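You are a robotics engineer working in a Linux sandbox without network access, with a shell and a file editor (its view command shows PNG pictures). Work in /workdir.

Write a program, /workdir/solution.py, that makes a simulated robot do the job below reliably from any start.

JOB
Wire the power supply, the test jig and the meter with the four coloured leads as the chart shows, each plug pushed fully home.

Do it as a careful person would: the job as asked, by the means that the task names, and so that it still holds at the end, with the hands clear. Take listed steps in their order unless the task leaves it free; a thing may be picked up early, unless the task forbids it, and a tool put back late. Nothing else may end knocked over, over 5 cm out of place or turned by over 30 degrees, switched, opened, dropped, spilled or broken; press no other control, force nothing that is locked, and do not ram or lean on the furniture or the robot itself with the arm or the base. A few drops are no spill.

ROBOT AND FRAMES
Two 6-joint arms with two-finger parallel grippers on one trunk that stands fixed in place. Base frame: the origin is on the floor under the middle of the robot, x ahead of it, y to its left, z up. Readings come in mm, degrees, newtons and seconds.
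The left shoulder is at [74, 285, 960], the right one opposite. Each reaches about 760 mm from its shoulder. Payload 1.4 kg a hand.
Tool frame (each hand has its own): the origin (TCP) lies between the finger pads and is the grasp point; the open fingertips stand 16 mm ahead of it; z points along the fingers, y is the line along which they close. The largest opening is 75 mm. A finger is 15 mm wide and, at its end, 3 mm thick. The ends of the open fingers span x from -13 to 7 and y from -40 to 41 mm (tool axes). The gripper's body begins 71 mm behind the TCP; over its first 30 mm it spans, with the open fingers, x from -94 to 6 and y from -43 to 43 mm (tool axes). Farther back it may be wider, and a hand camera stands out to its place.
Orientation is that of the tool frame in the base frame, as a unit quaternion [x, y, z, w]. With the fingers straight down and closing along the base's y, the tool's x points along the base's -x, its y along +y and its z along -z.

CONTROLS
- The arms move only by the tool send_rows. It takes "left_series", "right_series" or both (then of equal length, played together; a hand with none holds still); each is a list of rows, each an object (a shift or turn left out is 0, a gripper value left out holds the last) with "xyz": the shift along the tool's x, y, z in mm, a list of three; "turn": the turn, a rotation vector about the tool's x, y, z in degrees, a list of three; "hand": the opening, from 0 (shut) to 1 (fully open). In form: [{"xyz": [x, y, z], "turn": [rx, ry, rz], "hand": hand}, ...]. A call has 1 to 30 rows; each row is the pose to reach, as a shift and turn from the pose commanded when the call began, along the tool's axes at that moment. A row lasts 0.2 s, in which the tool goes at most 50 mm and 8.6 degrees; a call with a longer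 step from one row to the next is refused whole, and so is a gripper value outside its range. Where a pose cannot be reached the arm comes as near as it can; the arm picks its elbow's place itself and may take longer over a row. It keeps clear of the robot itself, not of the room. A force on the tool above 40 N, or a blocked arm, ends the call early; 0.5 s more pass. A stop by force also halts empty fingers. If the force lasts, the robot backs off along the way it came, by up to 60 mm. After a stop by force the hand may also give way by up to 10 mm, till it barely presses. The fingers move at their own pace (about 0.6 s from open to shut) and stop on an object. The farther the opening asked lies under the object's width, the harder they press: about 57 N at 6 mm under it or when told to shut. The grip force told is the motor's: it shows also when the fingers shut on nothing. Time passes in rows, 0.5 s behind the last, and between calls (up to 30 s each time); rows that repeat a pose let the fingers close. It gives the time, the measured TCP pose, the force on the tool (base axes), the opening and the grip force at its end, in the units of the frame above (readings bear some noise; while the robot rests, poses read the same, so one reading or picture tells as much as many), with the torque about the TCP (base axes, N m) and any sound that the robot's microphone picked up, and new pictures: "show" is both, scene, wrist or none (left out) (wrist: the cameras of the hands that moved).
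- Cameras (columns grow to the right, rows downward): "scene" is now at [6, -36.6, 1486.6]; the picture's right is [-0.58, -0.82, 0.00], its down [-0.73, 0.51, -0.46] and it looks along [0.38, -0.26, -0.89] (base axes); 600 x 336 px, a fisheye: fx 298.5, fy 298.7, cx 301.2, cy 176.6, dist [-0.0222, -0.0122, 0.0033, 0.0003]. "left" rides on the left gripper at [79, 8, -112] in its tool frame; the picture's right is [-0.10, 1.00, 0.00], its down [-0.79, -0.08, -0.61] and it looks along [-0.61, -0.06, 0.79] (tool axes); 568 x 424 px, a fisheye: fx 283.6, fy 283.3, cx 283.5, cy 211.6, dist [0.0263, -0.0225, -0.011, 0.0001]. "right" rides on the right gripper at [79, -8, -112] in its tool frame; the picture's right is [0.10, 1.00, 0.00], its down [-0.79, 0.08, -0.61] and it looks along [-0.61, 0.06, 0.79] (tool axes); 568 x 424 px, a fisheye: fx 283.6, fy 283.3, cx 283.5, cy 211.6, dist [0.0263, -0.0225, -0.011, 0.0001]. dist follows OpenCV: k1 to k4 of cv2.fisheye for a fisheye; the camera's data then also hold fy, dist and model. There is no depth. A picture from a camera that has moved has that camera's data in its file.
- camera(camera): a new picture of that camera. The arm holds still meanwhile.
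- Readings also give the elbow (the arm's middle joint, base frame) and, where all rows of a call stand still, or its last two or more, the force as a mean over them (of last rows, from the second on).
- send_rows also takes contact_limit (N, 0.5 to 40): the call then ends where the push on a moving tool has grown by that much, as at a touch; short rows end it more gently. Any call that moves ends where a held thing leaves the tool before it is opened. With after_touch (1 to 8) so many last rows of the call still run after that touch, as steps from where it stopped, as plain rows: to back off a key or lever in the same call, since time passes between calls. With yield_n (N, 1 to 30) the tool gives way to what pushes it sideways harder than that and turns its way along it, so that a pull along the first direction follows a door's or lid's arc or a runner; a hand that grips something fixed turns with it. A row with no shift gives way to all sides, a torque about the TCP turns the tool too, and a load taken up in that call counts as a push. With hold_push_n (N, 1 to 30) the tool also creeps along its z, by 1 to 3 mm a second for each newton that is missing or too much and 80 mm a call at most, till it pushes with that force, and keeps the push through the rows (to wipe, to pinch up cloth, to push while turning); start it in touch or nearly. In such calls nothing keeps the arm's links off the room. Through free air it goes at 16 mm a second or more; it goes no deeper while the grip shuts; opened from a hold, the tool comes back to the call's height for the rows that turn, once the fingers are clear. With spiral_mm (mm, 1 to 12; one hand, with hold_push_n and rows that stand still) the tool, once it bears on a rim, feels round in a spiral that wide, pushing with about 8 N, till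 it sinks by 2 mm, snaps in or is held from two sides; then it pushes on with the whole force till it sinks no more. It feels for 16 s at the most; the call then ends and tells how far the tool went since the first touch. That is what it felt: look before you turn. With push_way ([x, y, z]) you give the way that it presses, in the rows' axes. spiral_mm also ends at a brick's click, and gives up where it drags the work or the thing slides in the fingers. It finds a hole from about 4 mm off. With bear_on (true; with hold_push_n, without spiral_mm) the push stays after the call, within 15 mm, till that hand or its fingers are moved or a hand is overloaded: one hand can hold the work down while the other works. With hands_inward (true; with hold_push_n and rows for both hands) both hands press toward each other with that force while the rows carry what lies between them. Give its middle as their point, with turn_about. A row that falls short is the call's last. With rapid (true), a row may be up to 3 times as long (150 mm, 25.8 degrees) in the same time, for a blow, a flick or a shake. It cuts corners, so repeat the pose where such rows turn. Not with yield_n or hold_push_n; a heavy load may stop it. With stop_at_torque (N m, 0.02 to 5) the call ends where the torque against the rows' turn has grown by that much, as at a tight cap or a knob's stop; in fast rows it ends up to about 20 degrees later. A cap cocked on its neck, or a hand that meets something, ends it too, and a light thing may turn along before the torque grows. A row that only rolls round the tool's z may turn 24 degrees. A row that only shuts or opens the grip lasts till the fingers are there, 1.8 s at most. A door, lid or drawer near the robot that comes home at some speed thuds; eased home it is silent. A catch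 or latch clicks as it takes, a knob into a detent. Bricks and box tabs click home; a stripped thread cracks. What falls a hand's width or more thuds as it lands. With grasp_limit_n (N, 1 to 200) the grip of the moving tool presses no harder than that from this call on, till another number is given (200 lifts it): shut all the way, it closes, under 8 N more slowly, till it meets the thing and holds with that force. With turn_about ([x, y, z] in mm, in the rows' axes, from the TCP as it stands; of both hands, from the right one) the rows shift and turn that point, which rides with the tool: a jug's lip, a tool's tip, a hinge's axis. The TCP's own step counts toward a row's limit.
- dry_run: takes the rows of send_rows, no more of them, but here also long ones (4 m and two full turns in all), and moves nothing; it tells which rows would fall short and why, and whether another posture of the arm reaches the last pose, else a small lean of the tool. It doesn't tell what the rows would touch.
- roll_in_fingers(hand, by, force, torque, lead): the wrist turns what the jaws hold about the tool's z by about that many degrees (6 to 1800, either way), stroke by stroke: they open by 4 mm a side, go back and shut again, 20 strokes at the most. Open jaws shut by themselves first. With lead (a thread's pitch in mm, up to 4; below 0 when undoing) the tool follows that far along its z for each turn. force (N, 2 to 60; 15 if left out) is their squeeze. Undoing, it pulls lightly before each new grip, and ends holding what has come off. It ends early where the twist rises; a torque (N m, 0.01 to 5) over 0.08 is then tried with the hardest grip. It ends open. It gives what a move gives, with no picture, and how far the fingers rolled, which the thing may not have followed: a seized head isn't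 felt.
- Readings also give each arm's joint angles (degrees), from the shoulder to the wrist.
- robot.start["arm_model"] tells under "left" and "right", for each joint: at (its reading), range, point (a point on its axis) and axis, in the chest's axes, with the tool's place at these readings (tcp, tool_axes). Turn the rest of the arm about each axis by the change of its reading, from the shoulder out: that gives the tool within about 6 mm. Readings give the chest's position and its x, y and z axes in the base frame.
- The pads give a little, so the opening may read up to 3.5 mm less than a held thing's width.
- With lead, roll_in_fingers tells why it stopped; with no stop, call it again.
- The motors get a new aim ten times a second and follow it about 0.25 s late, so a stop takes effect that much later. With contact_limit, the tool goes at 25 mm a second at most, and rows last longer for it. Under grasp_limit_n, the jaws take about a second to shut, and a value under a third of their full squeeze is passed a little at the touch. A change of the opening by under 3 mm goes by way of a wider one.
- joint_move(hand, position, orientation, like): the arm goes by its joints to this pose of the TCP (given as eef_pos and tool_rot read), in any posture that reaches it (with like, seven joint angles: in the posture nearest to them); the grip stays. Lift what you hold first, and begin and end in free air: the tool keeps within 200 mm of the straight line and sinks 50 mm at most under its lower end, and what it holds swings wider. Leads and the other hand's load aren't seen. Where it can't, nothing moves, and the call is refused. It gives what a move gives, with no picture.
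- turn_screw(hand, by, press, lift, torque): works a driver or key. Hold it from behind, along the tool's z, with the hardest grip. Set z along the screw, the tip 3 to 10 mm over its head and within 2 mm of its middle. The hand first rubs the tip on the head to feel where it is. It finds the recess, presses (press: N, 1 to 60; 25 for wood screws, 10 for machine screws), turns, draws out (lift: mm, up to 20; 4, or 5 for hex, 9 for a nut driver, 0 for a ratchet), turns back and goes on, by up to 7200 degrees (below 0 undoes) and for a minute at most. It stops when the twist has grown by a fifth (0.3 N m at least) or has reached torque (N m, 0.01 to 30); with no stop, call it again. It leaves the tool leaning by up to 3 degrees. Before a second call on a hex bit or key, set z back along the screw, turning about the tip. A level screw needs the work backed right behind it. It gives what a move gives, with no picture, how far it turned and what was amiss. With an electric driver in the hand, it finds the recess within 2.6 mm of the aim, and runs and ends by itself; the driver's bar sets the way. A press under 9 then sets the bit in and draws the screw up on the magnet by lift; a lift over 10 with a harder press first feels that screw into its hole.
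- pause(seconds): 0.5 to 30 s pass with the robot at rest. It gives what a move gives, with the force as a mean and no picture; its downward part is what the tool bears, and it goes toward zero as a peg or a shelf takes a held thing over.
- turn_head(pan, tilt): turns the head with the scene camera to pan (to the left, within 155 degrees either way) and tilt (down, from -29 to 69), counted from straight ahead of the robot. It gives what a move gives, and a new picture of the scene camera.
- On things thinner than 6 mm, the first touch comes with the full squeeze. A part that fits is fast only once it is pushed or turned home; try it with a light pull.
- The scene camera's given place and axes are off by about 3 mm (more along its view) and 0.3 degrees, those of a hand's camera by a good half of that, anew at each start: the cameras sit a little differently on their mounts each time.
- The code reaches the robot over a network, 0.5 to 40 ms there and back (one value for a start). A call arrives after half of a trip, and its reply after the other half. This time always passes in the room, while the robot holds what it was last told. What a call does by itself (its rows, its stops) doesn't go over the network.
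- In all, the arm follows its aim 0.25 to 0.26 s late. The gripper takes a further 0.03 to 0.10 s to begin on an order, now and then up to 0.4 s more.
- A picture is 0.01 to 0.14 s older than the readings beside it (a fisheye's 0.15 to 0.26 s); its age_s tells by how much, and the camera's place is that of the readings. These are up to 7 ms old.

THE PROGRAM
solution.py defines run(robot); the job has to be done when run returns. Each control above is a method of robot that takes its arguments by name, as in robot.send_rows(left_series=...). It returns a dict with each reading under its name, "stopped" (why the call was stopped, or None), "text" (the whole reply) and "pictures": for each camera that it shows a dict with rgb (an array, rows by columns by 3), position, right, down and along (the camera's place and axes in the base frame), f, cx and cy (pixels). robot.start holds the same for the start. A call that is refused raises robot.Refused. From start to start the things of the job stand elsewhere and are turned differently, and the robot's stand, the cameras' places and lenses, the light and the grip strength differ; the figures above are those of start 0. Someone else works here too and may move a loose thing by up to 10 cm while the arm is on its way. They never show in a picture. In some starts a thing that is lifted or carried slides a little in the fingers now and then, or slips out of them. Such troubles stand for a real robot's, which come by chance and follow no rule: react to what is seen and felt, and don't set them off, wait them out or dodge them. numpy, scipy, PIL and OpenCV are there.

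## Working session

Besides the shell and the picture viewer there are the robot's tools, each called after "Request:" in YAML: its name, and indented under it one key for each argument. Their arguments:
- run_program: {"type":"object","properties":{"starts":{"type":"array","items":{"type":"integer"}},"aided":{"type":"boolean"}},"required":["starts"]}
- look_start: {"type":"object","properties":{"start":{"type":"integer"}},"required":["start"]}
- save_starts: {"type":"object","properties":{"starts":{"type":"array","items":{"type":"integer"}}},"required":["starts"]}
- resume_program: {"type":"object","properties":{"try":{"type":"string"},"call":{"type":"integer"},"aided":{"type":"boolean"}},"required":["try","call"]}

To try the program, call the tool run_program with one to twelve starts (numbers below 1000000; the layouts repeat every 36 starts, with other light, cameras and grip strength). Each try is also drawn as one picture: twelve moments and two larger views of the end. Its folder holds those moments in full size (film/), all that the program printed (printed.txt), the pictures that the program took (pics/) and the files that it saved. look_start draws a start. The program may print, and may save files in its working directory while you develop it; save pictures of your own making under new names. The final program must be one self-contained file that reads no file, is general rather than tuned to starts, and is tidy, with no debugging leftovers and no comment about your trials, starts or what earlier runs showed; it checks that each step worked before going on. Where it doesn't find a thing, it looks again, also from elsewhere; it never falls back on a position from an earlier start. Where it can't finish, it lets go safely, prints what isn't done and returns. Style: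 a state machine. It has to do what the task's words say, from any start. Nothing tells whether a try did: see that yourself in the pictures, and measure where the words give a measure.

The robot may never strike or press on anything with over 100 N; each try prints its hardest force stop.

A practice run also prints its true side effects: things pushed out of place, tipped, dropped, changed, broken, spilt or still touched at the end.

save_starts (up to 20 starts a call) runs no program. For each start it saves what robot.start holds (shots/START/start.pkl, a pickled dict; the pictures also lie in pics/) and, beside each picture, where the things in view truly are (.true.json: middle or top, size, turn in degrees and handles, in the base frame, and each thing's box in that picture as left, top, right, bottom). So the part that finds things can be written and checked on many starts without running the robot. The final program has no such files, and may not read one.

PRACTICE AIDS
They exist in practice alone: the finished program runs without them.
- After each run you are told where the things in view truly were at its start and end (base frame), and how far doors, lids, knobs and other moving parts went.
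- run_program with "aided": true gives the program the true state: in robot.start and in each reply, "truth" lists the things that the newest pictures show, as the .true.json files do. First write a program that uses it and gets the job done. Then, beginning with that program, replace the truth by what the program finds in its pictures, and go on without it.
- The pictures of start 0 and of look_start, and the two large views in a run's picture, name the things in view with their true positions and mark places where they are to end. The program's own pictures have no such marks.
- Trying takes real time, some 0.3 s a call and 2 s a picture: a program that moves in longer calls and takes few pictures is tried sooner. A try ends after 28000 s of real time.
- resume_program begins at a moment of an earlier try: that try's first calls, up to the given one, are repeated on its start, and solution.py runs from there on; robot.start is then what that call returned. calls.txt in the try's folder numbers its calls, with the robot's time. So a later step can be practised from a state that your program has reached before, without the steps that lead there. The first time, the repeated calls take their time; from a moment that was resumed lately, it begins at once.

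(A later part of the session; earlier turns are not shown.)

View /workdir/v/a.png

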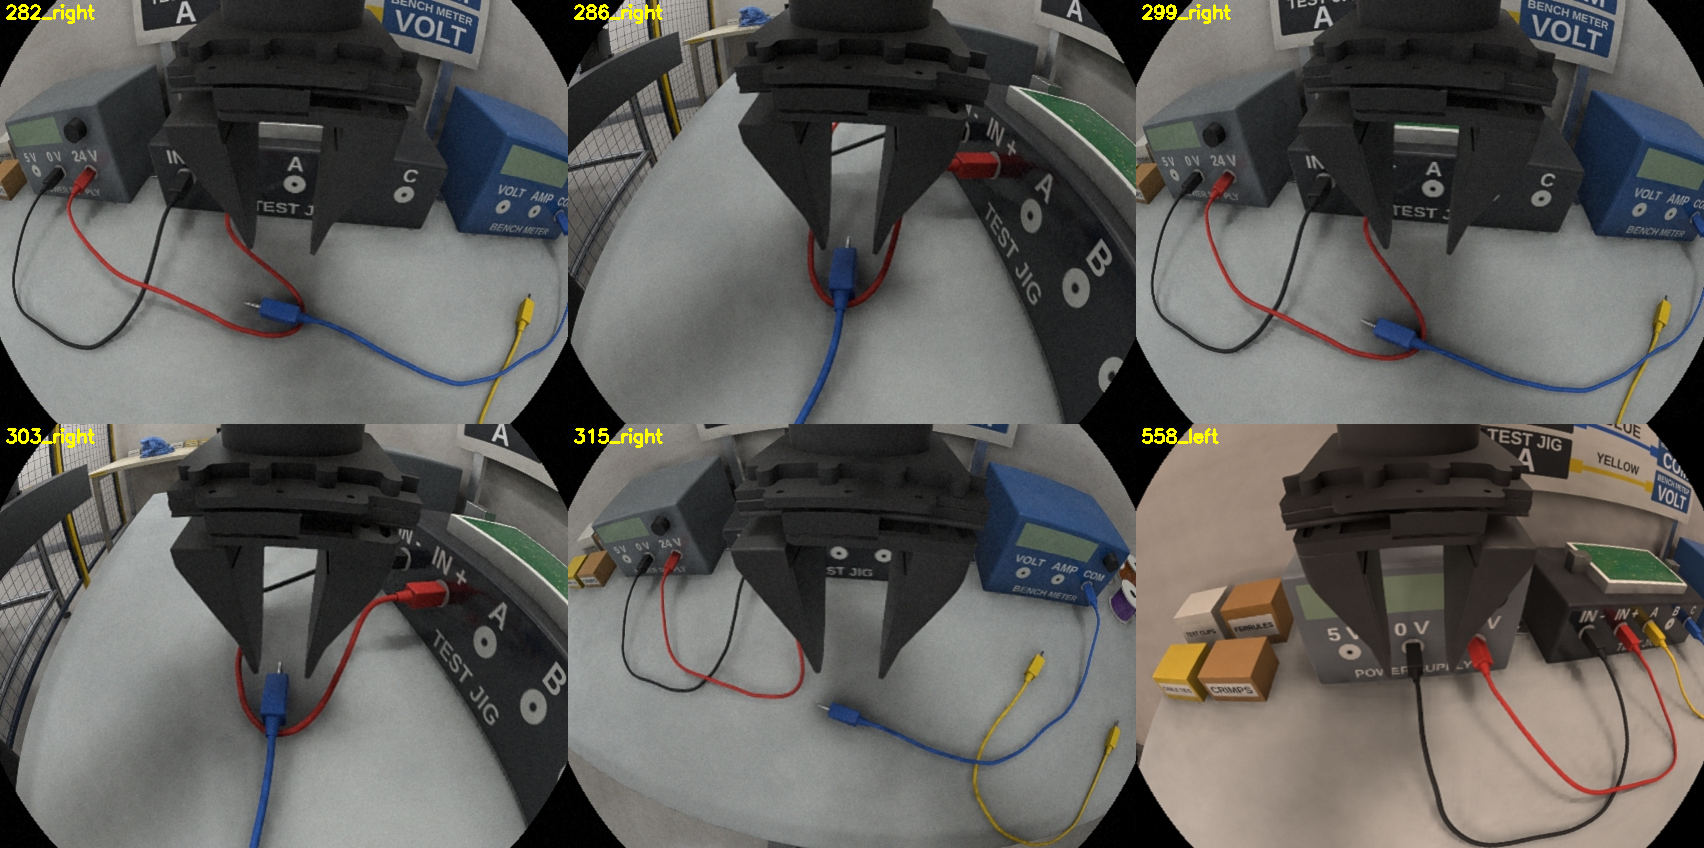

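View /workdir/v/b.png

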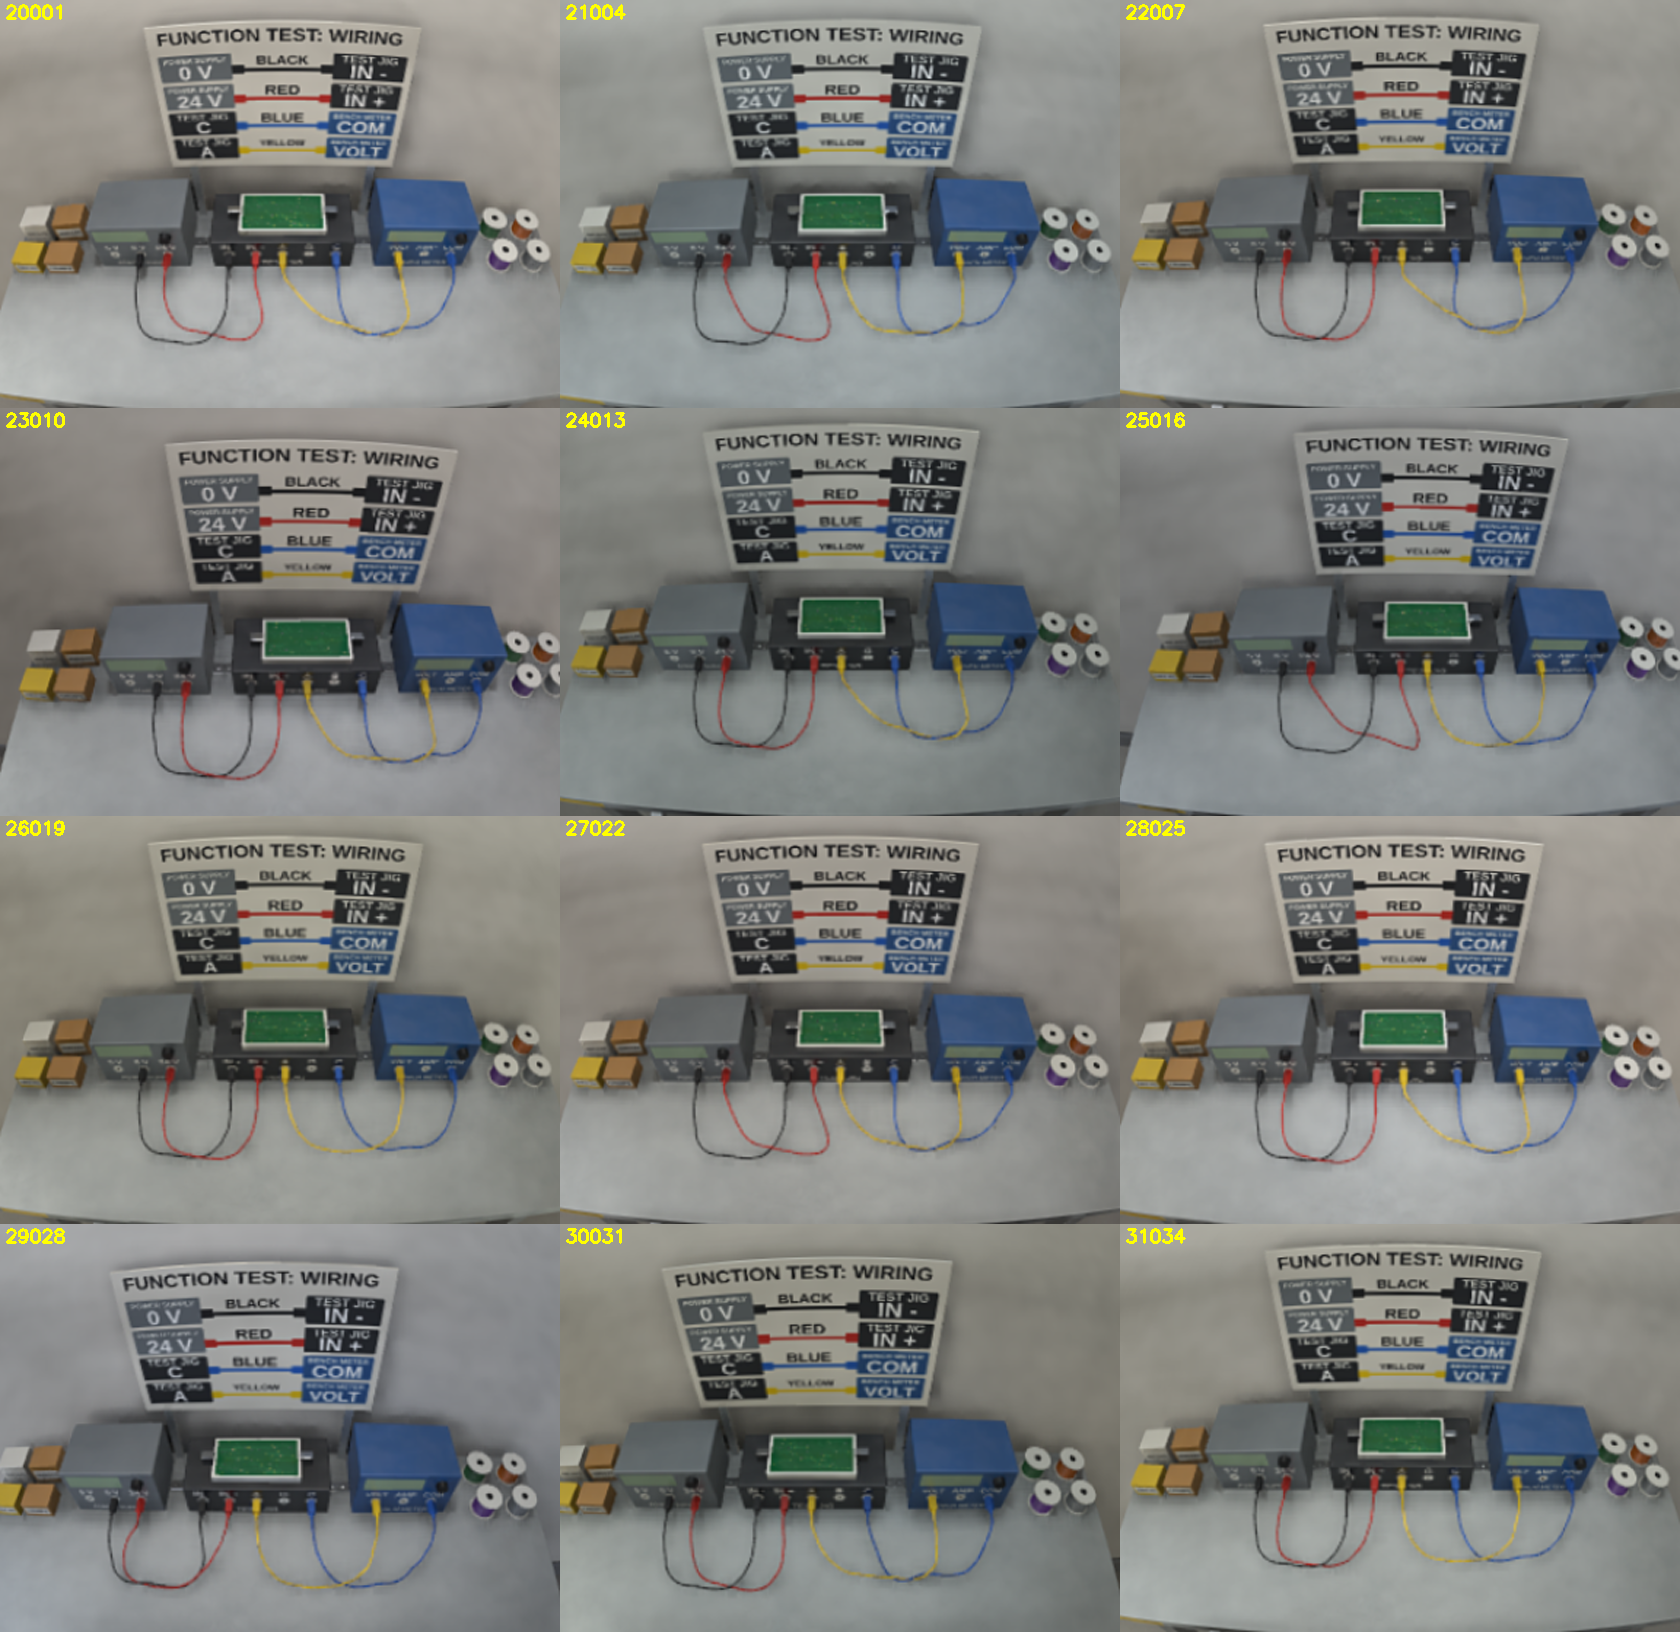

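Request:
run_program:
  starts: [43200,43203,43204,43205,43208,43209,43210,43213,43214,43215,43218,43219]
  aided: false

```text
start 43200: the program ran to its end; ended at 723 s after 475 calls; force stops 0; side effects: none; picture: runs/048_start43200/film.png
truly, at the start (base frame, mm): black test lead middle [229.0, 21.0, 735.0]; black plug middle [291.0, 138.0, 746.0], turned -62.0 degrees; black plug middle [362.0, 6.0, 747.0], turned -62.0 degrees; red test lead middle [284.0, -103.0, 743.0]; red plug middle [404.0, -43.0, 746.0], turned -96.0 degrees; red plug middle [384.0, -192.0, 747.0], turned -98.0 degrees; blue test lead middle [352.0, -237.0, 743.0]; blue plug middle [420.0, -121.0, 746.0], turned -65.0 degrees; blue plug middle [486.0, -255.0, 746.0], turned -64.0 degrees; yellow test lead middle [319.0, -383.0, 743.0]; yellow plug middle [452.0, -362.0, 746.0], turned -115.0 degrees; yellow plug middle [389.0, -498.0, 746.0], turned -115.0 degrees
truly, at the end (base frame, mm): black test lead middle [417.0, 86.0, 761.0]; black plug middle [523.0, 175.0, 785.0], turned -90.0 degrees; black plug middle [523.0, 0.0, 785.0], turned -90.0 degrees; red test lead middle [416.0, 37.0, 763.0]; red plug middle [523.0, 120.0, 785.0], turned -90.0 degrees; red plug middle [523.0, -50.0, 785.0], turned -90.0 degrees; blue test lead middle [427.0, -305.0, 758.0]; blue plug middle [523.0, -200.0, 785.0], turned -90.0 degrees; blue plug middle [523.0, -430.0, 785.0], turned -90.0 degrees; yellow test lead middle [428.0, -231.0, 761.0]; yellow plug middle [523.0, -101.0, 785.0], turned -89.0 degrees; yellow plug middle [523.0, -320.0, 785.0], turned -90.0 degrees; spool of purple wire middle [545.0, -560.0, 763.0], turned -90.0 degrees; spool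 of grey wire middle [545.0, -645.0, 763.0], turned -90.0 degrees; carton of cable ties middle [545.0, 445.0, 760.0], turned -93.0 degrees

start 43203: the program ran to its end; ended at 730 s after 420 calls; force stops 0; side effects: none; picture: runs/048_start43203/film.png
truly, at the start (base frame, mm): black test lead middle [368.0, 188.0, 744.0]; black plug middle [486.0, 254.0, 746.0], turned -95.0 degrees; black plug middle [473.0, 105.0, 746.0], turned -95.0 degrees; red test lead middle [324.0, 72.0, 743.0]; red plug middle [417.0, 169.0, 746.0], turned -78.0 degrees; red plug middle [449.0, 23.0, 746.0], turned -78.0 degrees; blue test lead middle [340.0, -121.0, 743.0]; blue plug middle [431.0, -23.0, 746.0], turned -77.0 degrees; blue plug middle [466.0, -169.0, 746.0], turned -77.0 degrees; yellow test lead middle [296.0, -306.0, 743.0]; yellow plug middle [382.0, -202.0, 746.0], turned -74.0 degrees; yellow plug middle [424.0, -346.0, 746.0], turned -74.0 degrees; carton of crimps middle [545.0, 460.0, 760.0], turned -91.0 degrees; carton of cable ties middle [545.0, 545.0, 760.0], turned -93.0 degrees; carton of ferrules middle [630.0, 460.0, 770.0], turned -87.0 degrees; carton of test clips middle [630.0, 545.0, 770.0], turned -89.0 degrees
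truly, at the end (base frame, mm): black test lead middle [418.0, 185.0, 762.0]; black plug middle [523.0, 275.0, 785.0], turned -90.0 degrees; black plug middle [523.0, 100.0, 785.0], turned -90.0 degrees; red test lead middle [418.0, 146.0, 759.0]; red plug middle [523.0, 220.0, 785.0], turned -90.0 degrees; red plug middle [523.0, 50.0, 785.0], turned -90.0 degrees; blue test lead middle [424.0, -213.0, 759.0]; blue plug middle [523.0, -100.0, 785.0], turned -90.0 degrees; blue plug middle [523.0, -330.0, 785.0], turned -90.0 degrees; yellow test lead middle [422.0, -110.0, 761.0]; yellow plug middle [523.0, 0.0, 785.0], turned -90.0 degrees; yellow plug middle [523.0, -220.0, 785.0], turned -90.0 degrees; spool of grey wire middle [545.0, -545.0, 763.0], turned -90.0 degrees; carton of cable ties middle [545.0, 545.0, 760.0], turned -93.0 degrees; spool of purple wire middle [545.0, -460.0, 763.0], turned -90.0 degrees; carton of crimps middle [545.0, 460.0, 760.0], turned -91.0 degrees

start 43204: the program ran to its end; ended at 648 s after 355 calls; force stops 0; side effects: none; picture: runs/048_start43204/film.png
truly, at the start (base frame, mm): black test lead middle [306.0, 231.0, 743.0]; black plug middle [433.0, 277.0, 746.0], turned -104.0 degrees; black plug middle [397.0, 131.0, 746.0], turned -104.0 degrees; red test lead middle [324.0, -124.0, 744.0]; red plug middle [418.0, -28.0, 746.0], turned -78.0 degrees; red plug middle [448.0, -175.0, 746.0], turned -78.0 degrees; blue test lead middle [287.0, -223.0, 743.0]; blue plug middle [381.0, -128.0, 746.0], turned -79.0 degrees; blue plug middle [411.0, -275.0, 746.0], turned -79.0 degrees; yellow test lead middle [336.0, -372.0, 743.0]; yellow plug middle [465.0, -337.0, 746.0], turned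 -109.0 degrees; yellow plug middle [417.0, -479.0, 746.0], turned -109.0 degrees
truly, at the end (base frame, mm): black test lead middle [417.0, 87.0, 761.0]; black plug middle [523.0, 175.0, 785.0], turned -90.0 degrees; black plug middle [523.0, 0.0, 785.0], turned -90.0 degrees; red test lead middle [416.0, 37.0, 763.0]; red plug middle [523.0, 120.0, 785.0], turned -90.0 degrees; red plug middle [523.0, -50.0, 785.0], turned -90.0 degrees; blue test lead middle [424.0, -313.0, 759.0]; blue plug middle [523.0, -200.0, 785.0], turned -90.0 degrees; blue plug middle [523.0, -430.0, 785.0], turned -90.0 degrees; yellow test lead middle [422.0, -213.0, 759.0]; yellow plug middle [523.0, -100.0, 785.0], turned -90.0 degrees; yellow plug middle [523.0, -320.0, 785.0], turned -90.0 degrees; spool of purple wire middle [545.0, -560.0, 763.0], turned -90.0 degrees; carton of cable ties middle [545.0, 445.0, 760.0], turned -93.0 degrees; spool of grey wire middle [545.0, -645.0, 763.0], turned -90.0 degrees

start 43205: the program ran to its end; ended at 732 s after 406 calls; force stops 0; side effects: none; picture: runs/048_start43205/film.png
truly, at the start (base frame, mm): black test lead middle [348.0, 353.0, 743.0]; black plug middle [468.0, 413.0, 746.0], turned -97.0 degrees; black plug middle [449.0, 265.0, 746.0], turned -97.0 degrees; red test lead middle [281.0, -45.0, 743.0]; red plug middle [348.0, 71.0, 746.0], turned -62.0 degrees; red plug middle [413.0, -60.0, 746.0], turned -63.0 degrees; blue test lead middle [314.0, -50.0, 743.0]; blue plug middle [446.0, -3.0, 746.0], turned -105.0 degrees; blue plug middle [395.0, -150.0, 746.0], turned -99.0 degrees; yellow test lead middle [284.0, -278.0, 743.0]; yellow plug middle [401.0, -213.0, 746.0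], turned -95.0 degrees; yellow plug middle [388.0, -363.0, 746.0], turned -95.0 degrees
truly, at the end (base frame, mm): black test lead middle [417.0, 187.0, 761.0]; black plug middle [523.0, 275.0, 785.0], turned -90.0 degrees; black plug middle [523.0, 100.0, 785.0], turned -90.0 degrees; red test lead middle [416.0, 137.0, 763.0]; red plug middle [523.0, 220.0, 785.0], turned -89.0 degrees; red plug middle [523.0, 50.0, 785.0], turned -90.0 degrees; blue test lead middle [426.0, -204.0, 759.0]; blue plug middle [523.0, -100.0, 785.0], turned -90.0 degrees; blue plug middle [523.0, -330.0, 785.0], turned -91.0 degrees; yellow test lead middle [428.0, -134.0, 762.0]; yellow plug middle [523.0, -1.0, 785.0], turned -89.0 degrees; yellow plug middle [523.0, -220.0, 785.0], turned -90.0 degrees; spool of grey wire middle [545.0, -545.0, 763.0], turned -90.0 degrees; spool of purple wire middle [545.0, -460.0, 763.0], turned -90.0 degrees; carton of cable ties middle [545.0, 545.0, 760.0], turned -93.0 degrees; carton of crimps middle [545.0, 460.0, 760.0], turned -91.0 degrees

start 43208: the program ran to its end; ended at 660 s after 374 calls; force stops 0; side effects: none; picture: runs/048_start43208/film.png
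truly, at the start (base frame, mm): black test lead middle [305.0, 256.0, 743.0]; black plug middle [378.0, 369.0, 746.0], turned -67.0 degrees; black plug middle [438.0, 231.0, 746.0], turned -67.0 degrees; red test lead middle [291.0, 28.0, 744.0]; red plug middle [417.0, 73.0, 746.0], turned -104.0 degrees; red plug middle [380.0, -72.0, 746.0], turned -104.0 degrees; blue test lead middle [333.0, -100.0, 744.0]; blue plug middle [456.0, -42.0, 746.0], turned -100.0 degrees; blue plug middle [429.0, -191.0, 746.0], turned -95.0 degrees; yellow test lead middle [340.0, -245.0, 743.0]; yellow plug middle [418.0, -135.0, 746.0], turned -69.0 degrees; yellow plug middle [470.0, -276.0, 746.0], turned -70.0 degrees; spool of purple wire middle [545.0, -460.0, 763.0], turned -90.0 degrees; spool of grey wire middle [545.0, -545.0, 763.0], turned -90.0 degrees; spool of green wire middle [630.0, -460.0, 763.0], turned -90.0 degrees; spool of orange wire middle [630.0, -545.0, 763.0], turned -90.0 degrees
truly, at the end (base frame, mm): black test lead middle [417.0, 187.0, 761.0]; black plug middle [523.0, 275.0, 785.0], turned -90.0 degrees; black plug middle [523.0, 100.0, 785.0], turned -90.0 degrees; red test lead middle [416.0, 139.0, 763.0]; red plug middle [523.0, 220.0, 785.0], turned -90.0 degrees; red plug middle [523.0, 50.0, 785.0], turned -90.0 degrees; blue test lead middle [428.0, -221.0, 762.0]; blue plug middle [523.0, -100.0, 785.0], turned -90.0 degrees; blue plug middle [523.0, -330.0, 785.0], turned -90.0 degrees; yellow test lead middle [426.0, -123.0, 759.0]; yellow plug middle [523.0, 0.0, 785.0], turned -90.0 degrees; yellow plug middle [523.0, -220.0, 785.0], turned -90.0 degrees; spool of grey wire middle [545.0, -545.0, 763.0], turned -90.0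 degrees; spool of purple wire middle [545.0, -460.0, 763.0], turned -90.0 degrees; carton of cable ties middle [545.0, 545.0, 760.0], turned -93.0 degrees; carton of crimps middle [545.0, 460.0, 760.0], turned -91.0 degrees

start 43209: the program ran to its end; ended at 694 s after 382 calls; force stops 0; side effects: none; picture: runs/048_start43209/film.png
truly, at the start (base frame, mm): black test lead middle [369.0, 344.0, 743.0]; black plug middle [494.0, 393.0, 746.0], turned -103.0 degrees; black plug middle [461.0, 246.0, 746.0], turned -103.0 degrees; red test lead middle [303.0, 113.0, 744.0]; red plug middle [411.0, 193.0, 746.0], turned -87.0 degrees; red plug middle [418.0, 43.0, 746.0], turned -87.0 degrees; blue test lead middle [351.0, 20.0, 743.0]; blue plug middle [485.0, 24.0, 746.0], turned -123.0 degrees; blue plug middle [404.0, -103.0, 746.0], turned -123.0 degrees; yellow test lead middle [343.0, -245.0, 743.0]; yellow plug middle [473.0, -212.0, 746.0], turned -110.0 degrees; yellow plug middle [422.0, -353.0, 746.0], turned -110.0 degrees
truly, at the end (base frame, mm): black test lead middle [419.0, 182.0, 761.0]; black plug middle [523.0, 275.0, 785.0], turned -90.0 degrees; black plug middle [523.0, 100.0, 785.0], turned -90.0 degrees; red test lead middle [420.0, 154.0, 760.0]; red plug middle [523.0, 220.0, 785.0], turned -90.0 degrees; red plug middle [523.0, 50.0, 785.0], turned -90.0 degrees; blue test lead middle [424.0, -213.0, 759.0]; blue plug middle [523.0, -100.0, 785.0], turned -90.0 degrees; blue plug middle [523.0, -330.0, 785.0], turned -90.0 degrees; yellow test lead middle [423.0, -115.0, 759.0]; yellow plug middle [523.0, 0.0, 785.0], turned -90.0 degrees; yellow plug middle [523.0, -220.0, 785.0], turned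 -90.0 degrees; spool of grey wire middle [545.0, -545.0, 763.0], turned -90.0 degrees; carton of cable ties middle [545.0, 545.0, 760.0], turned -93.0 degrees; carton of crimps middle [545.0, 460.0, 760.0], turned -91.0 degrees; spool of purple wire middle [545.0, -460.0, 763.0], turned -90.0 degrees

start 43210: the program ran to its end; ended at 814 s after 610 calls; force stops 0; side effects: none; picture: runs/048_start43210/film.png
truly, at the start (base frame, mm): black test lead middle [339.0, 222.0, 743.0]; black plug middle [425.0, 326.0, 746.0], turned -74.0 degrees; black plug middle [467.0, 182.0, 746.0], turned -72.0 degrees; red test lead middle [316.0, 133.0, 744.0]; red plug middle [387.0, 245.0, 746.0], turned -67.0 degrees; red plug middle [450.0, 108.0, 746.0], turned -67.0 degrees; blue test lead middle [274.0, -1.0, 743.0]; blue plug middle [343.0, 115.0, 747.0], turned -65.0 degrees; blue plug middle [406.0, -21.0, 746.0], turned -65.0 degrees; yellow test lead middle [330.0, -204.0, 743.0]; yellow plug middle [464.0, -207.0, 746.0], turned -125.0 degrees; yellow plug middle [378.0, -330.0, 746.0], turned -125.0 degrees
truly, at the end (base frame, mm): black test lead middle [417.0, 237.0, 759.0]; black plug middle [523.0, 325.0, 785.0], turned -90.0 degrees; black plug middle [523.0, 150.0, 785.0], turned -90.0 degrees; red test lead middle [416.0, 173.0, 761.0]; red plug middle [523.0, 269.0, 785.0], turned -88.0 degrees; red plug middle [523.0, 99.0, 785.0], turned -89.0 degrees; blue test lead middle [427.0, -150.0, 759.0]; blue plug middle [523.0, -50.0, 785.0], turned -90.0 degrees; blue plug middle [523.0, -280.0, 785.0], turned -90.0 degrees; yellow test lead middle [427.0, -81.0, 761.0]; yellow plug middle [523.0, 50.0, 785.0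], turned -89.0 degrees; yellow plug middle [523.0, -170.0, 785.0], turned -90.0 degrees; carton of crimps middle [545.0, 510.0, 760.0], turned -91.0 degrees; spool of grey wire middle [545.0, -495.0, 763.0], turned -90.0 degrees; carton of cable ties middle [545.0, 595.0, 760.0], turned -93.0 degrees; spool of purple wire middle [545.0, -410.0, 763.0], turned -90.0 degrees

start 43213: the program ran to its end; ended at 644 s after 368 calls; force stops 0; side effects: none; picture: runs/048_start43213/film.png
truly, at the start (base frame, mm): black test lead middle [277.0, 253.0, 743.0]; black plug middle [409.0, 279.0, 746.0], turned -113.0 degrees; black plug middle [351.0, 141.0, 746.0], turned -113.0 degrees; red test lead middle [336.0, -113.0, 743.0]; red plug middle [435.0, -22.0, 746.0], turned -81.0 degrees; red plug middle [458.0, -171.0, 746.0], turned -81.0 degrees; blue test lead middle [336.0, -148.0, 744.0]; blue plug middle [464.0, -100.0, 746.0], turned -101.0 degrees; blue plug middle [427.0, -245.0, 746.0], turned -105.0 degrees; yellow test lead middle [346.0, -452.0, 743.0]; yellow plug middle [425.0, -343.0, 746.0], turned -70.0 degrees; yellow plug middle [477.0, -484.0, 746.0], turned -70.0 degrees; spool of purple wire middle [545.0, -560.0, 763.0], turned -90.0 degrees
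truly, at the end (base frame, mm): black test lead middle [417.0, 89.0, 761.0]; black plug middle [523.0, 175.0, 785.0], turned -90.0 degrees; black plug middle [523.0, 0.0, 785.0], turned -90.0 degrees; red test lead middle [416.0, 38.0, 762.0]; red plug middle [523.0, 120.0, 785.0], turned -90.0 degrees; red plug middle [523.0, -50.0, 785.0], turned -91.0 degrees; blue test lead middle [425.0, -325.0, 769.0]; blue plug middle [523.0, -430.0, 785.0], turned -91.0 degrees; blue plug middle [523.0, -200.0, 785.0], turned -90.0 degrees; yellow test lead middle [422.0, -210.0, 760.0]; yellow plug middle [523.0, -100.0, 785.0], turned -90.0 degrees; yellow plug middle [523.0, -320.0, 785.0], turned -90.0 degrees; spool of purple wire middle [545.0, -560.0, 763.0], turned -90.0 degrees; carton of cable ties middle [545.0, 445.0, 760.0], turned -93.0 degrees; spool of grey wire middle [545.0, -645.0, 763.0], turned -90.0 degrees; carton of crimps middle [545.0, 360.0, 760.0], turned -91.0 degrees

start 43214: the program ran to its end; ended at 749 s after 411 calls; force stops 0; side effects: none; picture: runs/048_start43214/film.png
truly, at the start (base frame, mm): black test lead middle [346.0, 229.0, 743.0]; black plug middle [476.0, 264.0, 746.0], turned -109.0 degrees; black plug middle [428.0, 122.0, 746.0], turned -109.0 degrees; red test lead middle [331.0, -8.0, 745.0]; red plug middle [439.0, 73.0, 746.0], turned -86.0 degrees; red plug middle [446.0, -77.0, 746.0], turned -89.0 degrees; blue test lead middle [331.0, 3.0, 743.0]; blue plug middle [466.0, 12.0, 746.0], turned -121.0 degrees; blue plug middle [388.0, -118.0, 746.0], turned -118.0 degrees; yellow test lead middle [320.0, -175.0, 743.0]; yellow plug middle [458.0, -176.0, 746.0], turned -126.0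 degrees; yellow plug middle [369.0, -297.0, 746.0], turned -126.0 degrees
truly, at the end (base frame, mm): black test lead middle [417.0, 188.0, 761.0]; black plug middle [523.0, 275.0, 785.0], turned -90.0 degrees; black plug middle [523.0, 100.0, 785.0], turned -90.0 degrees; red test lead middle [424.0, 105.0, 762.0]; red plug middle [523.0, 219.0, 785.0], turned -89.0 degrees; red plug middle [523.0, 49.0, 785.0], turned -89.0 degrees; blue test lead middle [430.0, -192.0, 762.0]; blue plug middle [523.0, -100.0, 785.0], turned -90.0 degrees; blue plug middle [523.0, -330.0, 785.0], turned -90.0 degrees; yellow test lead middle [428.0, -133.0, 761.0]; yellow plug middle [523.0, 0.0, 785.0], turned -90.0 degrees; yellow plug middle [523.0, -220.0, 785.0], turned -90.0 degrees; carton of cable ties middle [545.0, 545.0, 760.0], turned -93.0 degrees; spool of grey wire middle [545.0, -545.0, 763.0], turned -90.0 degrees; carton of crimps middle [545.0, 460.0, 760.0], turned -91.0 degrees; spool of purple wire middle [545.0, -460.0, 763.0], turned -90.0 degrees

start 43215: the program ran to its end; ended at 912 s after 1109 calls; force stops 1, the hardest at 40 N; side effects: none; picture: runs/048_start43215/film.png
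truly, at the start (base frame, mm): black test lead middle [299.0, 117.0, 743.0]; black plug middle [404.0, 200.0, 746.0], turned -85.0 degrees; black plug middle [416.0, 51.0, 746.0], turned -85.0 degrees; red test lead middle [235.0, 36.0, 745.0]; red plug middle [338.0, 126.0, 746.0], turned -78.0 degrees; red plug middle [354.0, -21.0, 746.0], turned -83.0 degrees; blue test lead middle [225.0, -42.0, 742.0]; blue plug middle [346.0, 14.0, 746.0], turned -98.0 degrees; blue plug middle [325.0, -131.0, 746.0], turned -99.0 degrees; yellow test lead middle [244.0, -279.0, 743.0]; yellow plug middle [344.0, -190.0, 746.0], turned -83.0 degrees; yellow plug middle [364.0, -339.0, 746.0], turned -83.0 degrees
truly, at the end (base frame, mm): black test lead middle [367.0, 137.0, 759.0]; black plug middle [473.0, 225.0, 785.0], turned -90.0 degrees; black plug middle [473.0, 50.0, 785.0], turned -90.0 degrees; red test lead middle [366.0, 87.0, 764.0]; red plug middle [473.0, 170.0, 785.0], turned -90.0 degrees; red plug middle [473.0, 0.0, 785.0], turned -90.0 degrees; blue test lead middle [373.0, -265.0, 767.0]; blue plug middle [473.0, -150.0, 785.0], turned -90.0 degrees; blue plug middle [473.0, -380.0, 785.0], turned -91.0 degrees; yellow test lead middle [372.0, -155.0, 761.0]; yellow plug middle [473.0, -50.0, 785.0], turned -90.0 degrees; yellow plug middle [473.0, -270.0, 785.0], turned -90.0 degrees; carton of cable ties middle [495.0, 495.0, 760.0], turned -93.0 degrees; spool of purple wire middle [495.0, -510.0, 763.0], turned -90.0 degrees; spool of grey wire middle [495.0, -595.0, 763.0], turned -90.0 degrees; carton of crimps middle [495.0, 410.0, 760.0], turned -91.0 degrees
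blue plug for COM: not pinched
yellow plug for VOLT: not pinched

start 43218: the program ran to its end; ended at 793 s after 454 calls; force stops 0; side effects: none; picture: runs/048_start43218/film.png
truly, at the start (base frame, mm): black test lead middle [230.0, 206.0, 744.0]; black plug middle [313.0, 313.0, 746.0], turned -72.0 degrees; black plug middle [358.0, 169.0, 747.0], turned -72.0 degrees; red test lead middle [254.0, 102.0, 743.0]; red plug middle [388.0, 106.0, 746.0], turned -122.0 degrees; red plug middle [308.0, -21.0, 746.0], turned -122.0 degrees; blue test lead middle [290.0, -105.0, 743.0]; blue plug middle [425.0, -100.0, 746.0], turned -122.0 degrees; blue plug middle [340.0, -233.0, 747.0], turned -126.0 degrees; yellow test lead middle [264.0, -277.0, 743.0]; yellow plug middle [353.0, -167.0, 746.0], turned -69.0 degrees; yellow plug middle [389.0, -322.0, 746.0], turned -77.0 degrees
truly, at the end (base frame, mm): black test lead middle [369.0, 130.0, 761.0]; black plug middle [473.0, 225.0, 785.0], turned -90.0 degrees; black plug middle [473.0, 50.0, 785.0], turned -90.0 degrees; red test lead middle [371.0, 103.0, 760.0]; red plug middle [473.0, 170.0, 785.0], turned -90.0 degrees; red plug middle [473.0, 0.0, 785.0], turned -90.0 degrees; blue test lead middle [373.0, -265.0, 760.0]; blue plug middle [473.0, -150.0, 785.0], turned -90.0 degrees; blue plug middle [473.0, -380.0, 785.0], turned -90.0 degrees; yellow test lead middle [373.0, -158.0, 760.0]; yellow plug middle [473.0, -50.0, 785.0], turned -90.0 degrees; yellow plug middle [473.0, -270.0, 785.0], turned -90.0 degrees; carton of cable ties middle [495.0, 495.0, 760.0], turned -93.0 degrees; spool of purple wire middle [495.0, -510.0, 763.0], turned -90.0 degrees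; spool of grey wire middle [495.0, -595.0, 763.0], turned -90.0 degrees; carton of crimps middle [495.0, 410.0, 760.0], turned -91.0 degrees

start 43219: the program ran to its end; ended at 671 s after 382 calls; force stops 0; side effects: none; picture: runs/048_start43219/film.png
truly, at the start (base frame, mm): black test lead middle [302.0, 348.0, 743.0]; black plug middle [434.0, 369.0, 746.0], turned -115.0 degrees; black plug middle [372.0, 233.0, 746.0], turned -115.0 degrees; red test lead middle [308.0, 45.0, 743.0]; red plug middle [373.0, 162.0, 746.0], turned -62.0 degrees; red plug middle [443.0, 29.0, 746.0], turned -62.0 degrees; blue test lead middle [323.0, -105.0, 743.0]; blue plug middle [435.0, -27.0, 746.0], turned -86.0 degrees; blue plug middle [436.0, -178.0, 746.0], turned -91.0 degrees; yellow test lead middle [288.0, -256.0, 743.0]; yellow plug middle [412.0, -229.0, 746.0], turned -112.0 degrees; yellow plug middle [373.0, -364.0, 746.0], turned -115.0 degrees
truly, at the end (base frame, mm): black test lead middle [416.0, 187.0, 761.0]; black plug middle [523.0, 275.0, 785.0], turned -90.0 degrees; black plug middle [523.0, 100.0, 785.0], turned -90.0 degrees; red test lead middle [418.0, 141.0, 759.0]; red plug middle [523.0, 220.0, 785.0], turned -90.0 degrees; red plug middle [523.0, 50.0, 785.0], turned -90.0 degrees; blue test lead middle [426.0, -206.0, 759.0]; blue plug middle [523.0, -100.0, 785.0], turned -90.0 degrees; blue plug middle [523.0, -330.0, 785.0], turned -90.0 degrees; yellow test lead middle [429.0, -137.0, 762.0]; yellow plug middle [523.0, -1.0, 785.0], turned -89.0 degrees; yellow plug middle [523.0, -220.0, 785.0], turned -90.0 degrees; spool of grey wire middle [545.0, -545.0, 763.0], turned -90.0 degrees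; spool of purple wire middle [545.0, -460.0, 763.0], turned -90.0 degrees; carton of cable ties middle [545.0, 545.0, 760.0], turned -93.0 degrees; carton of crimps middle [545.0, 460.0, 760.0], turned -91.0 degrees
```

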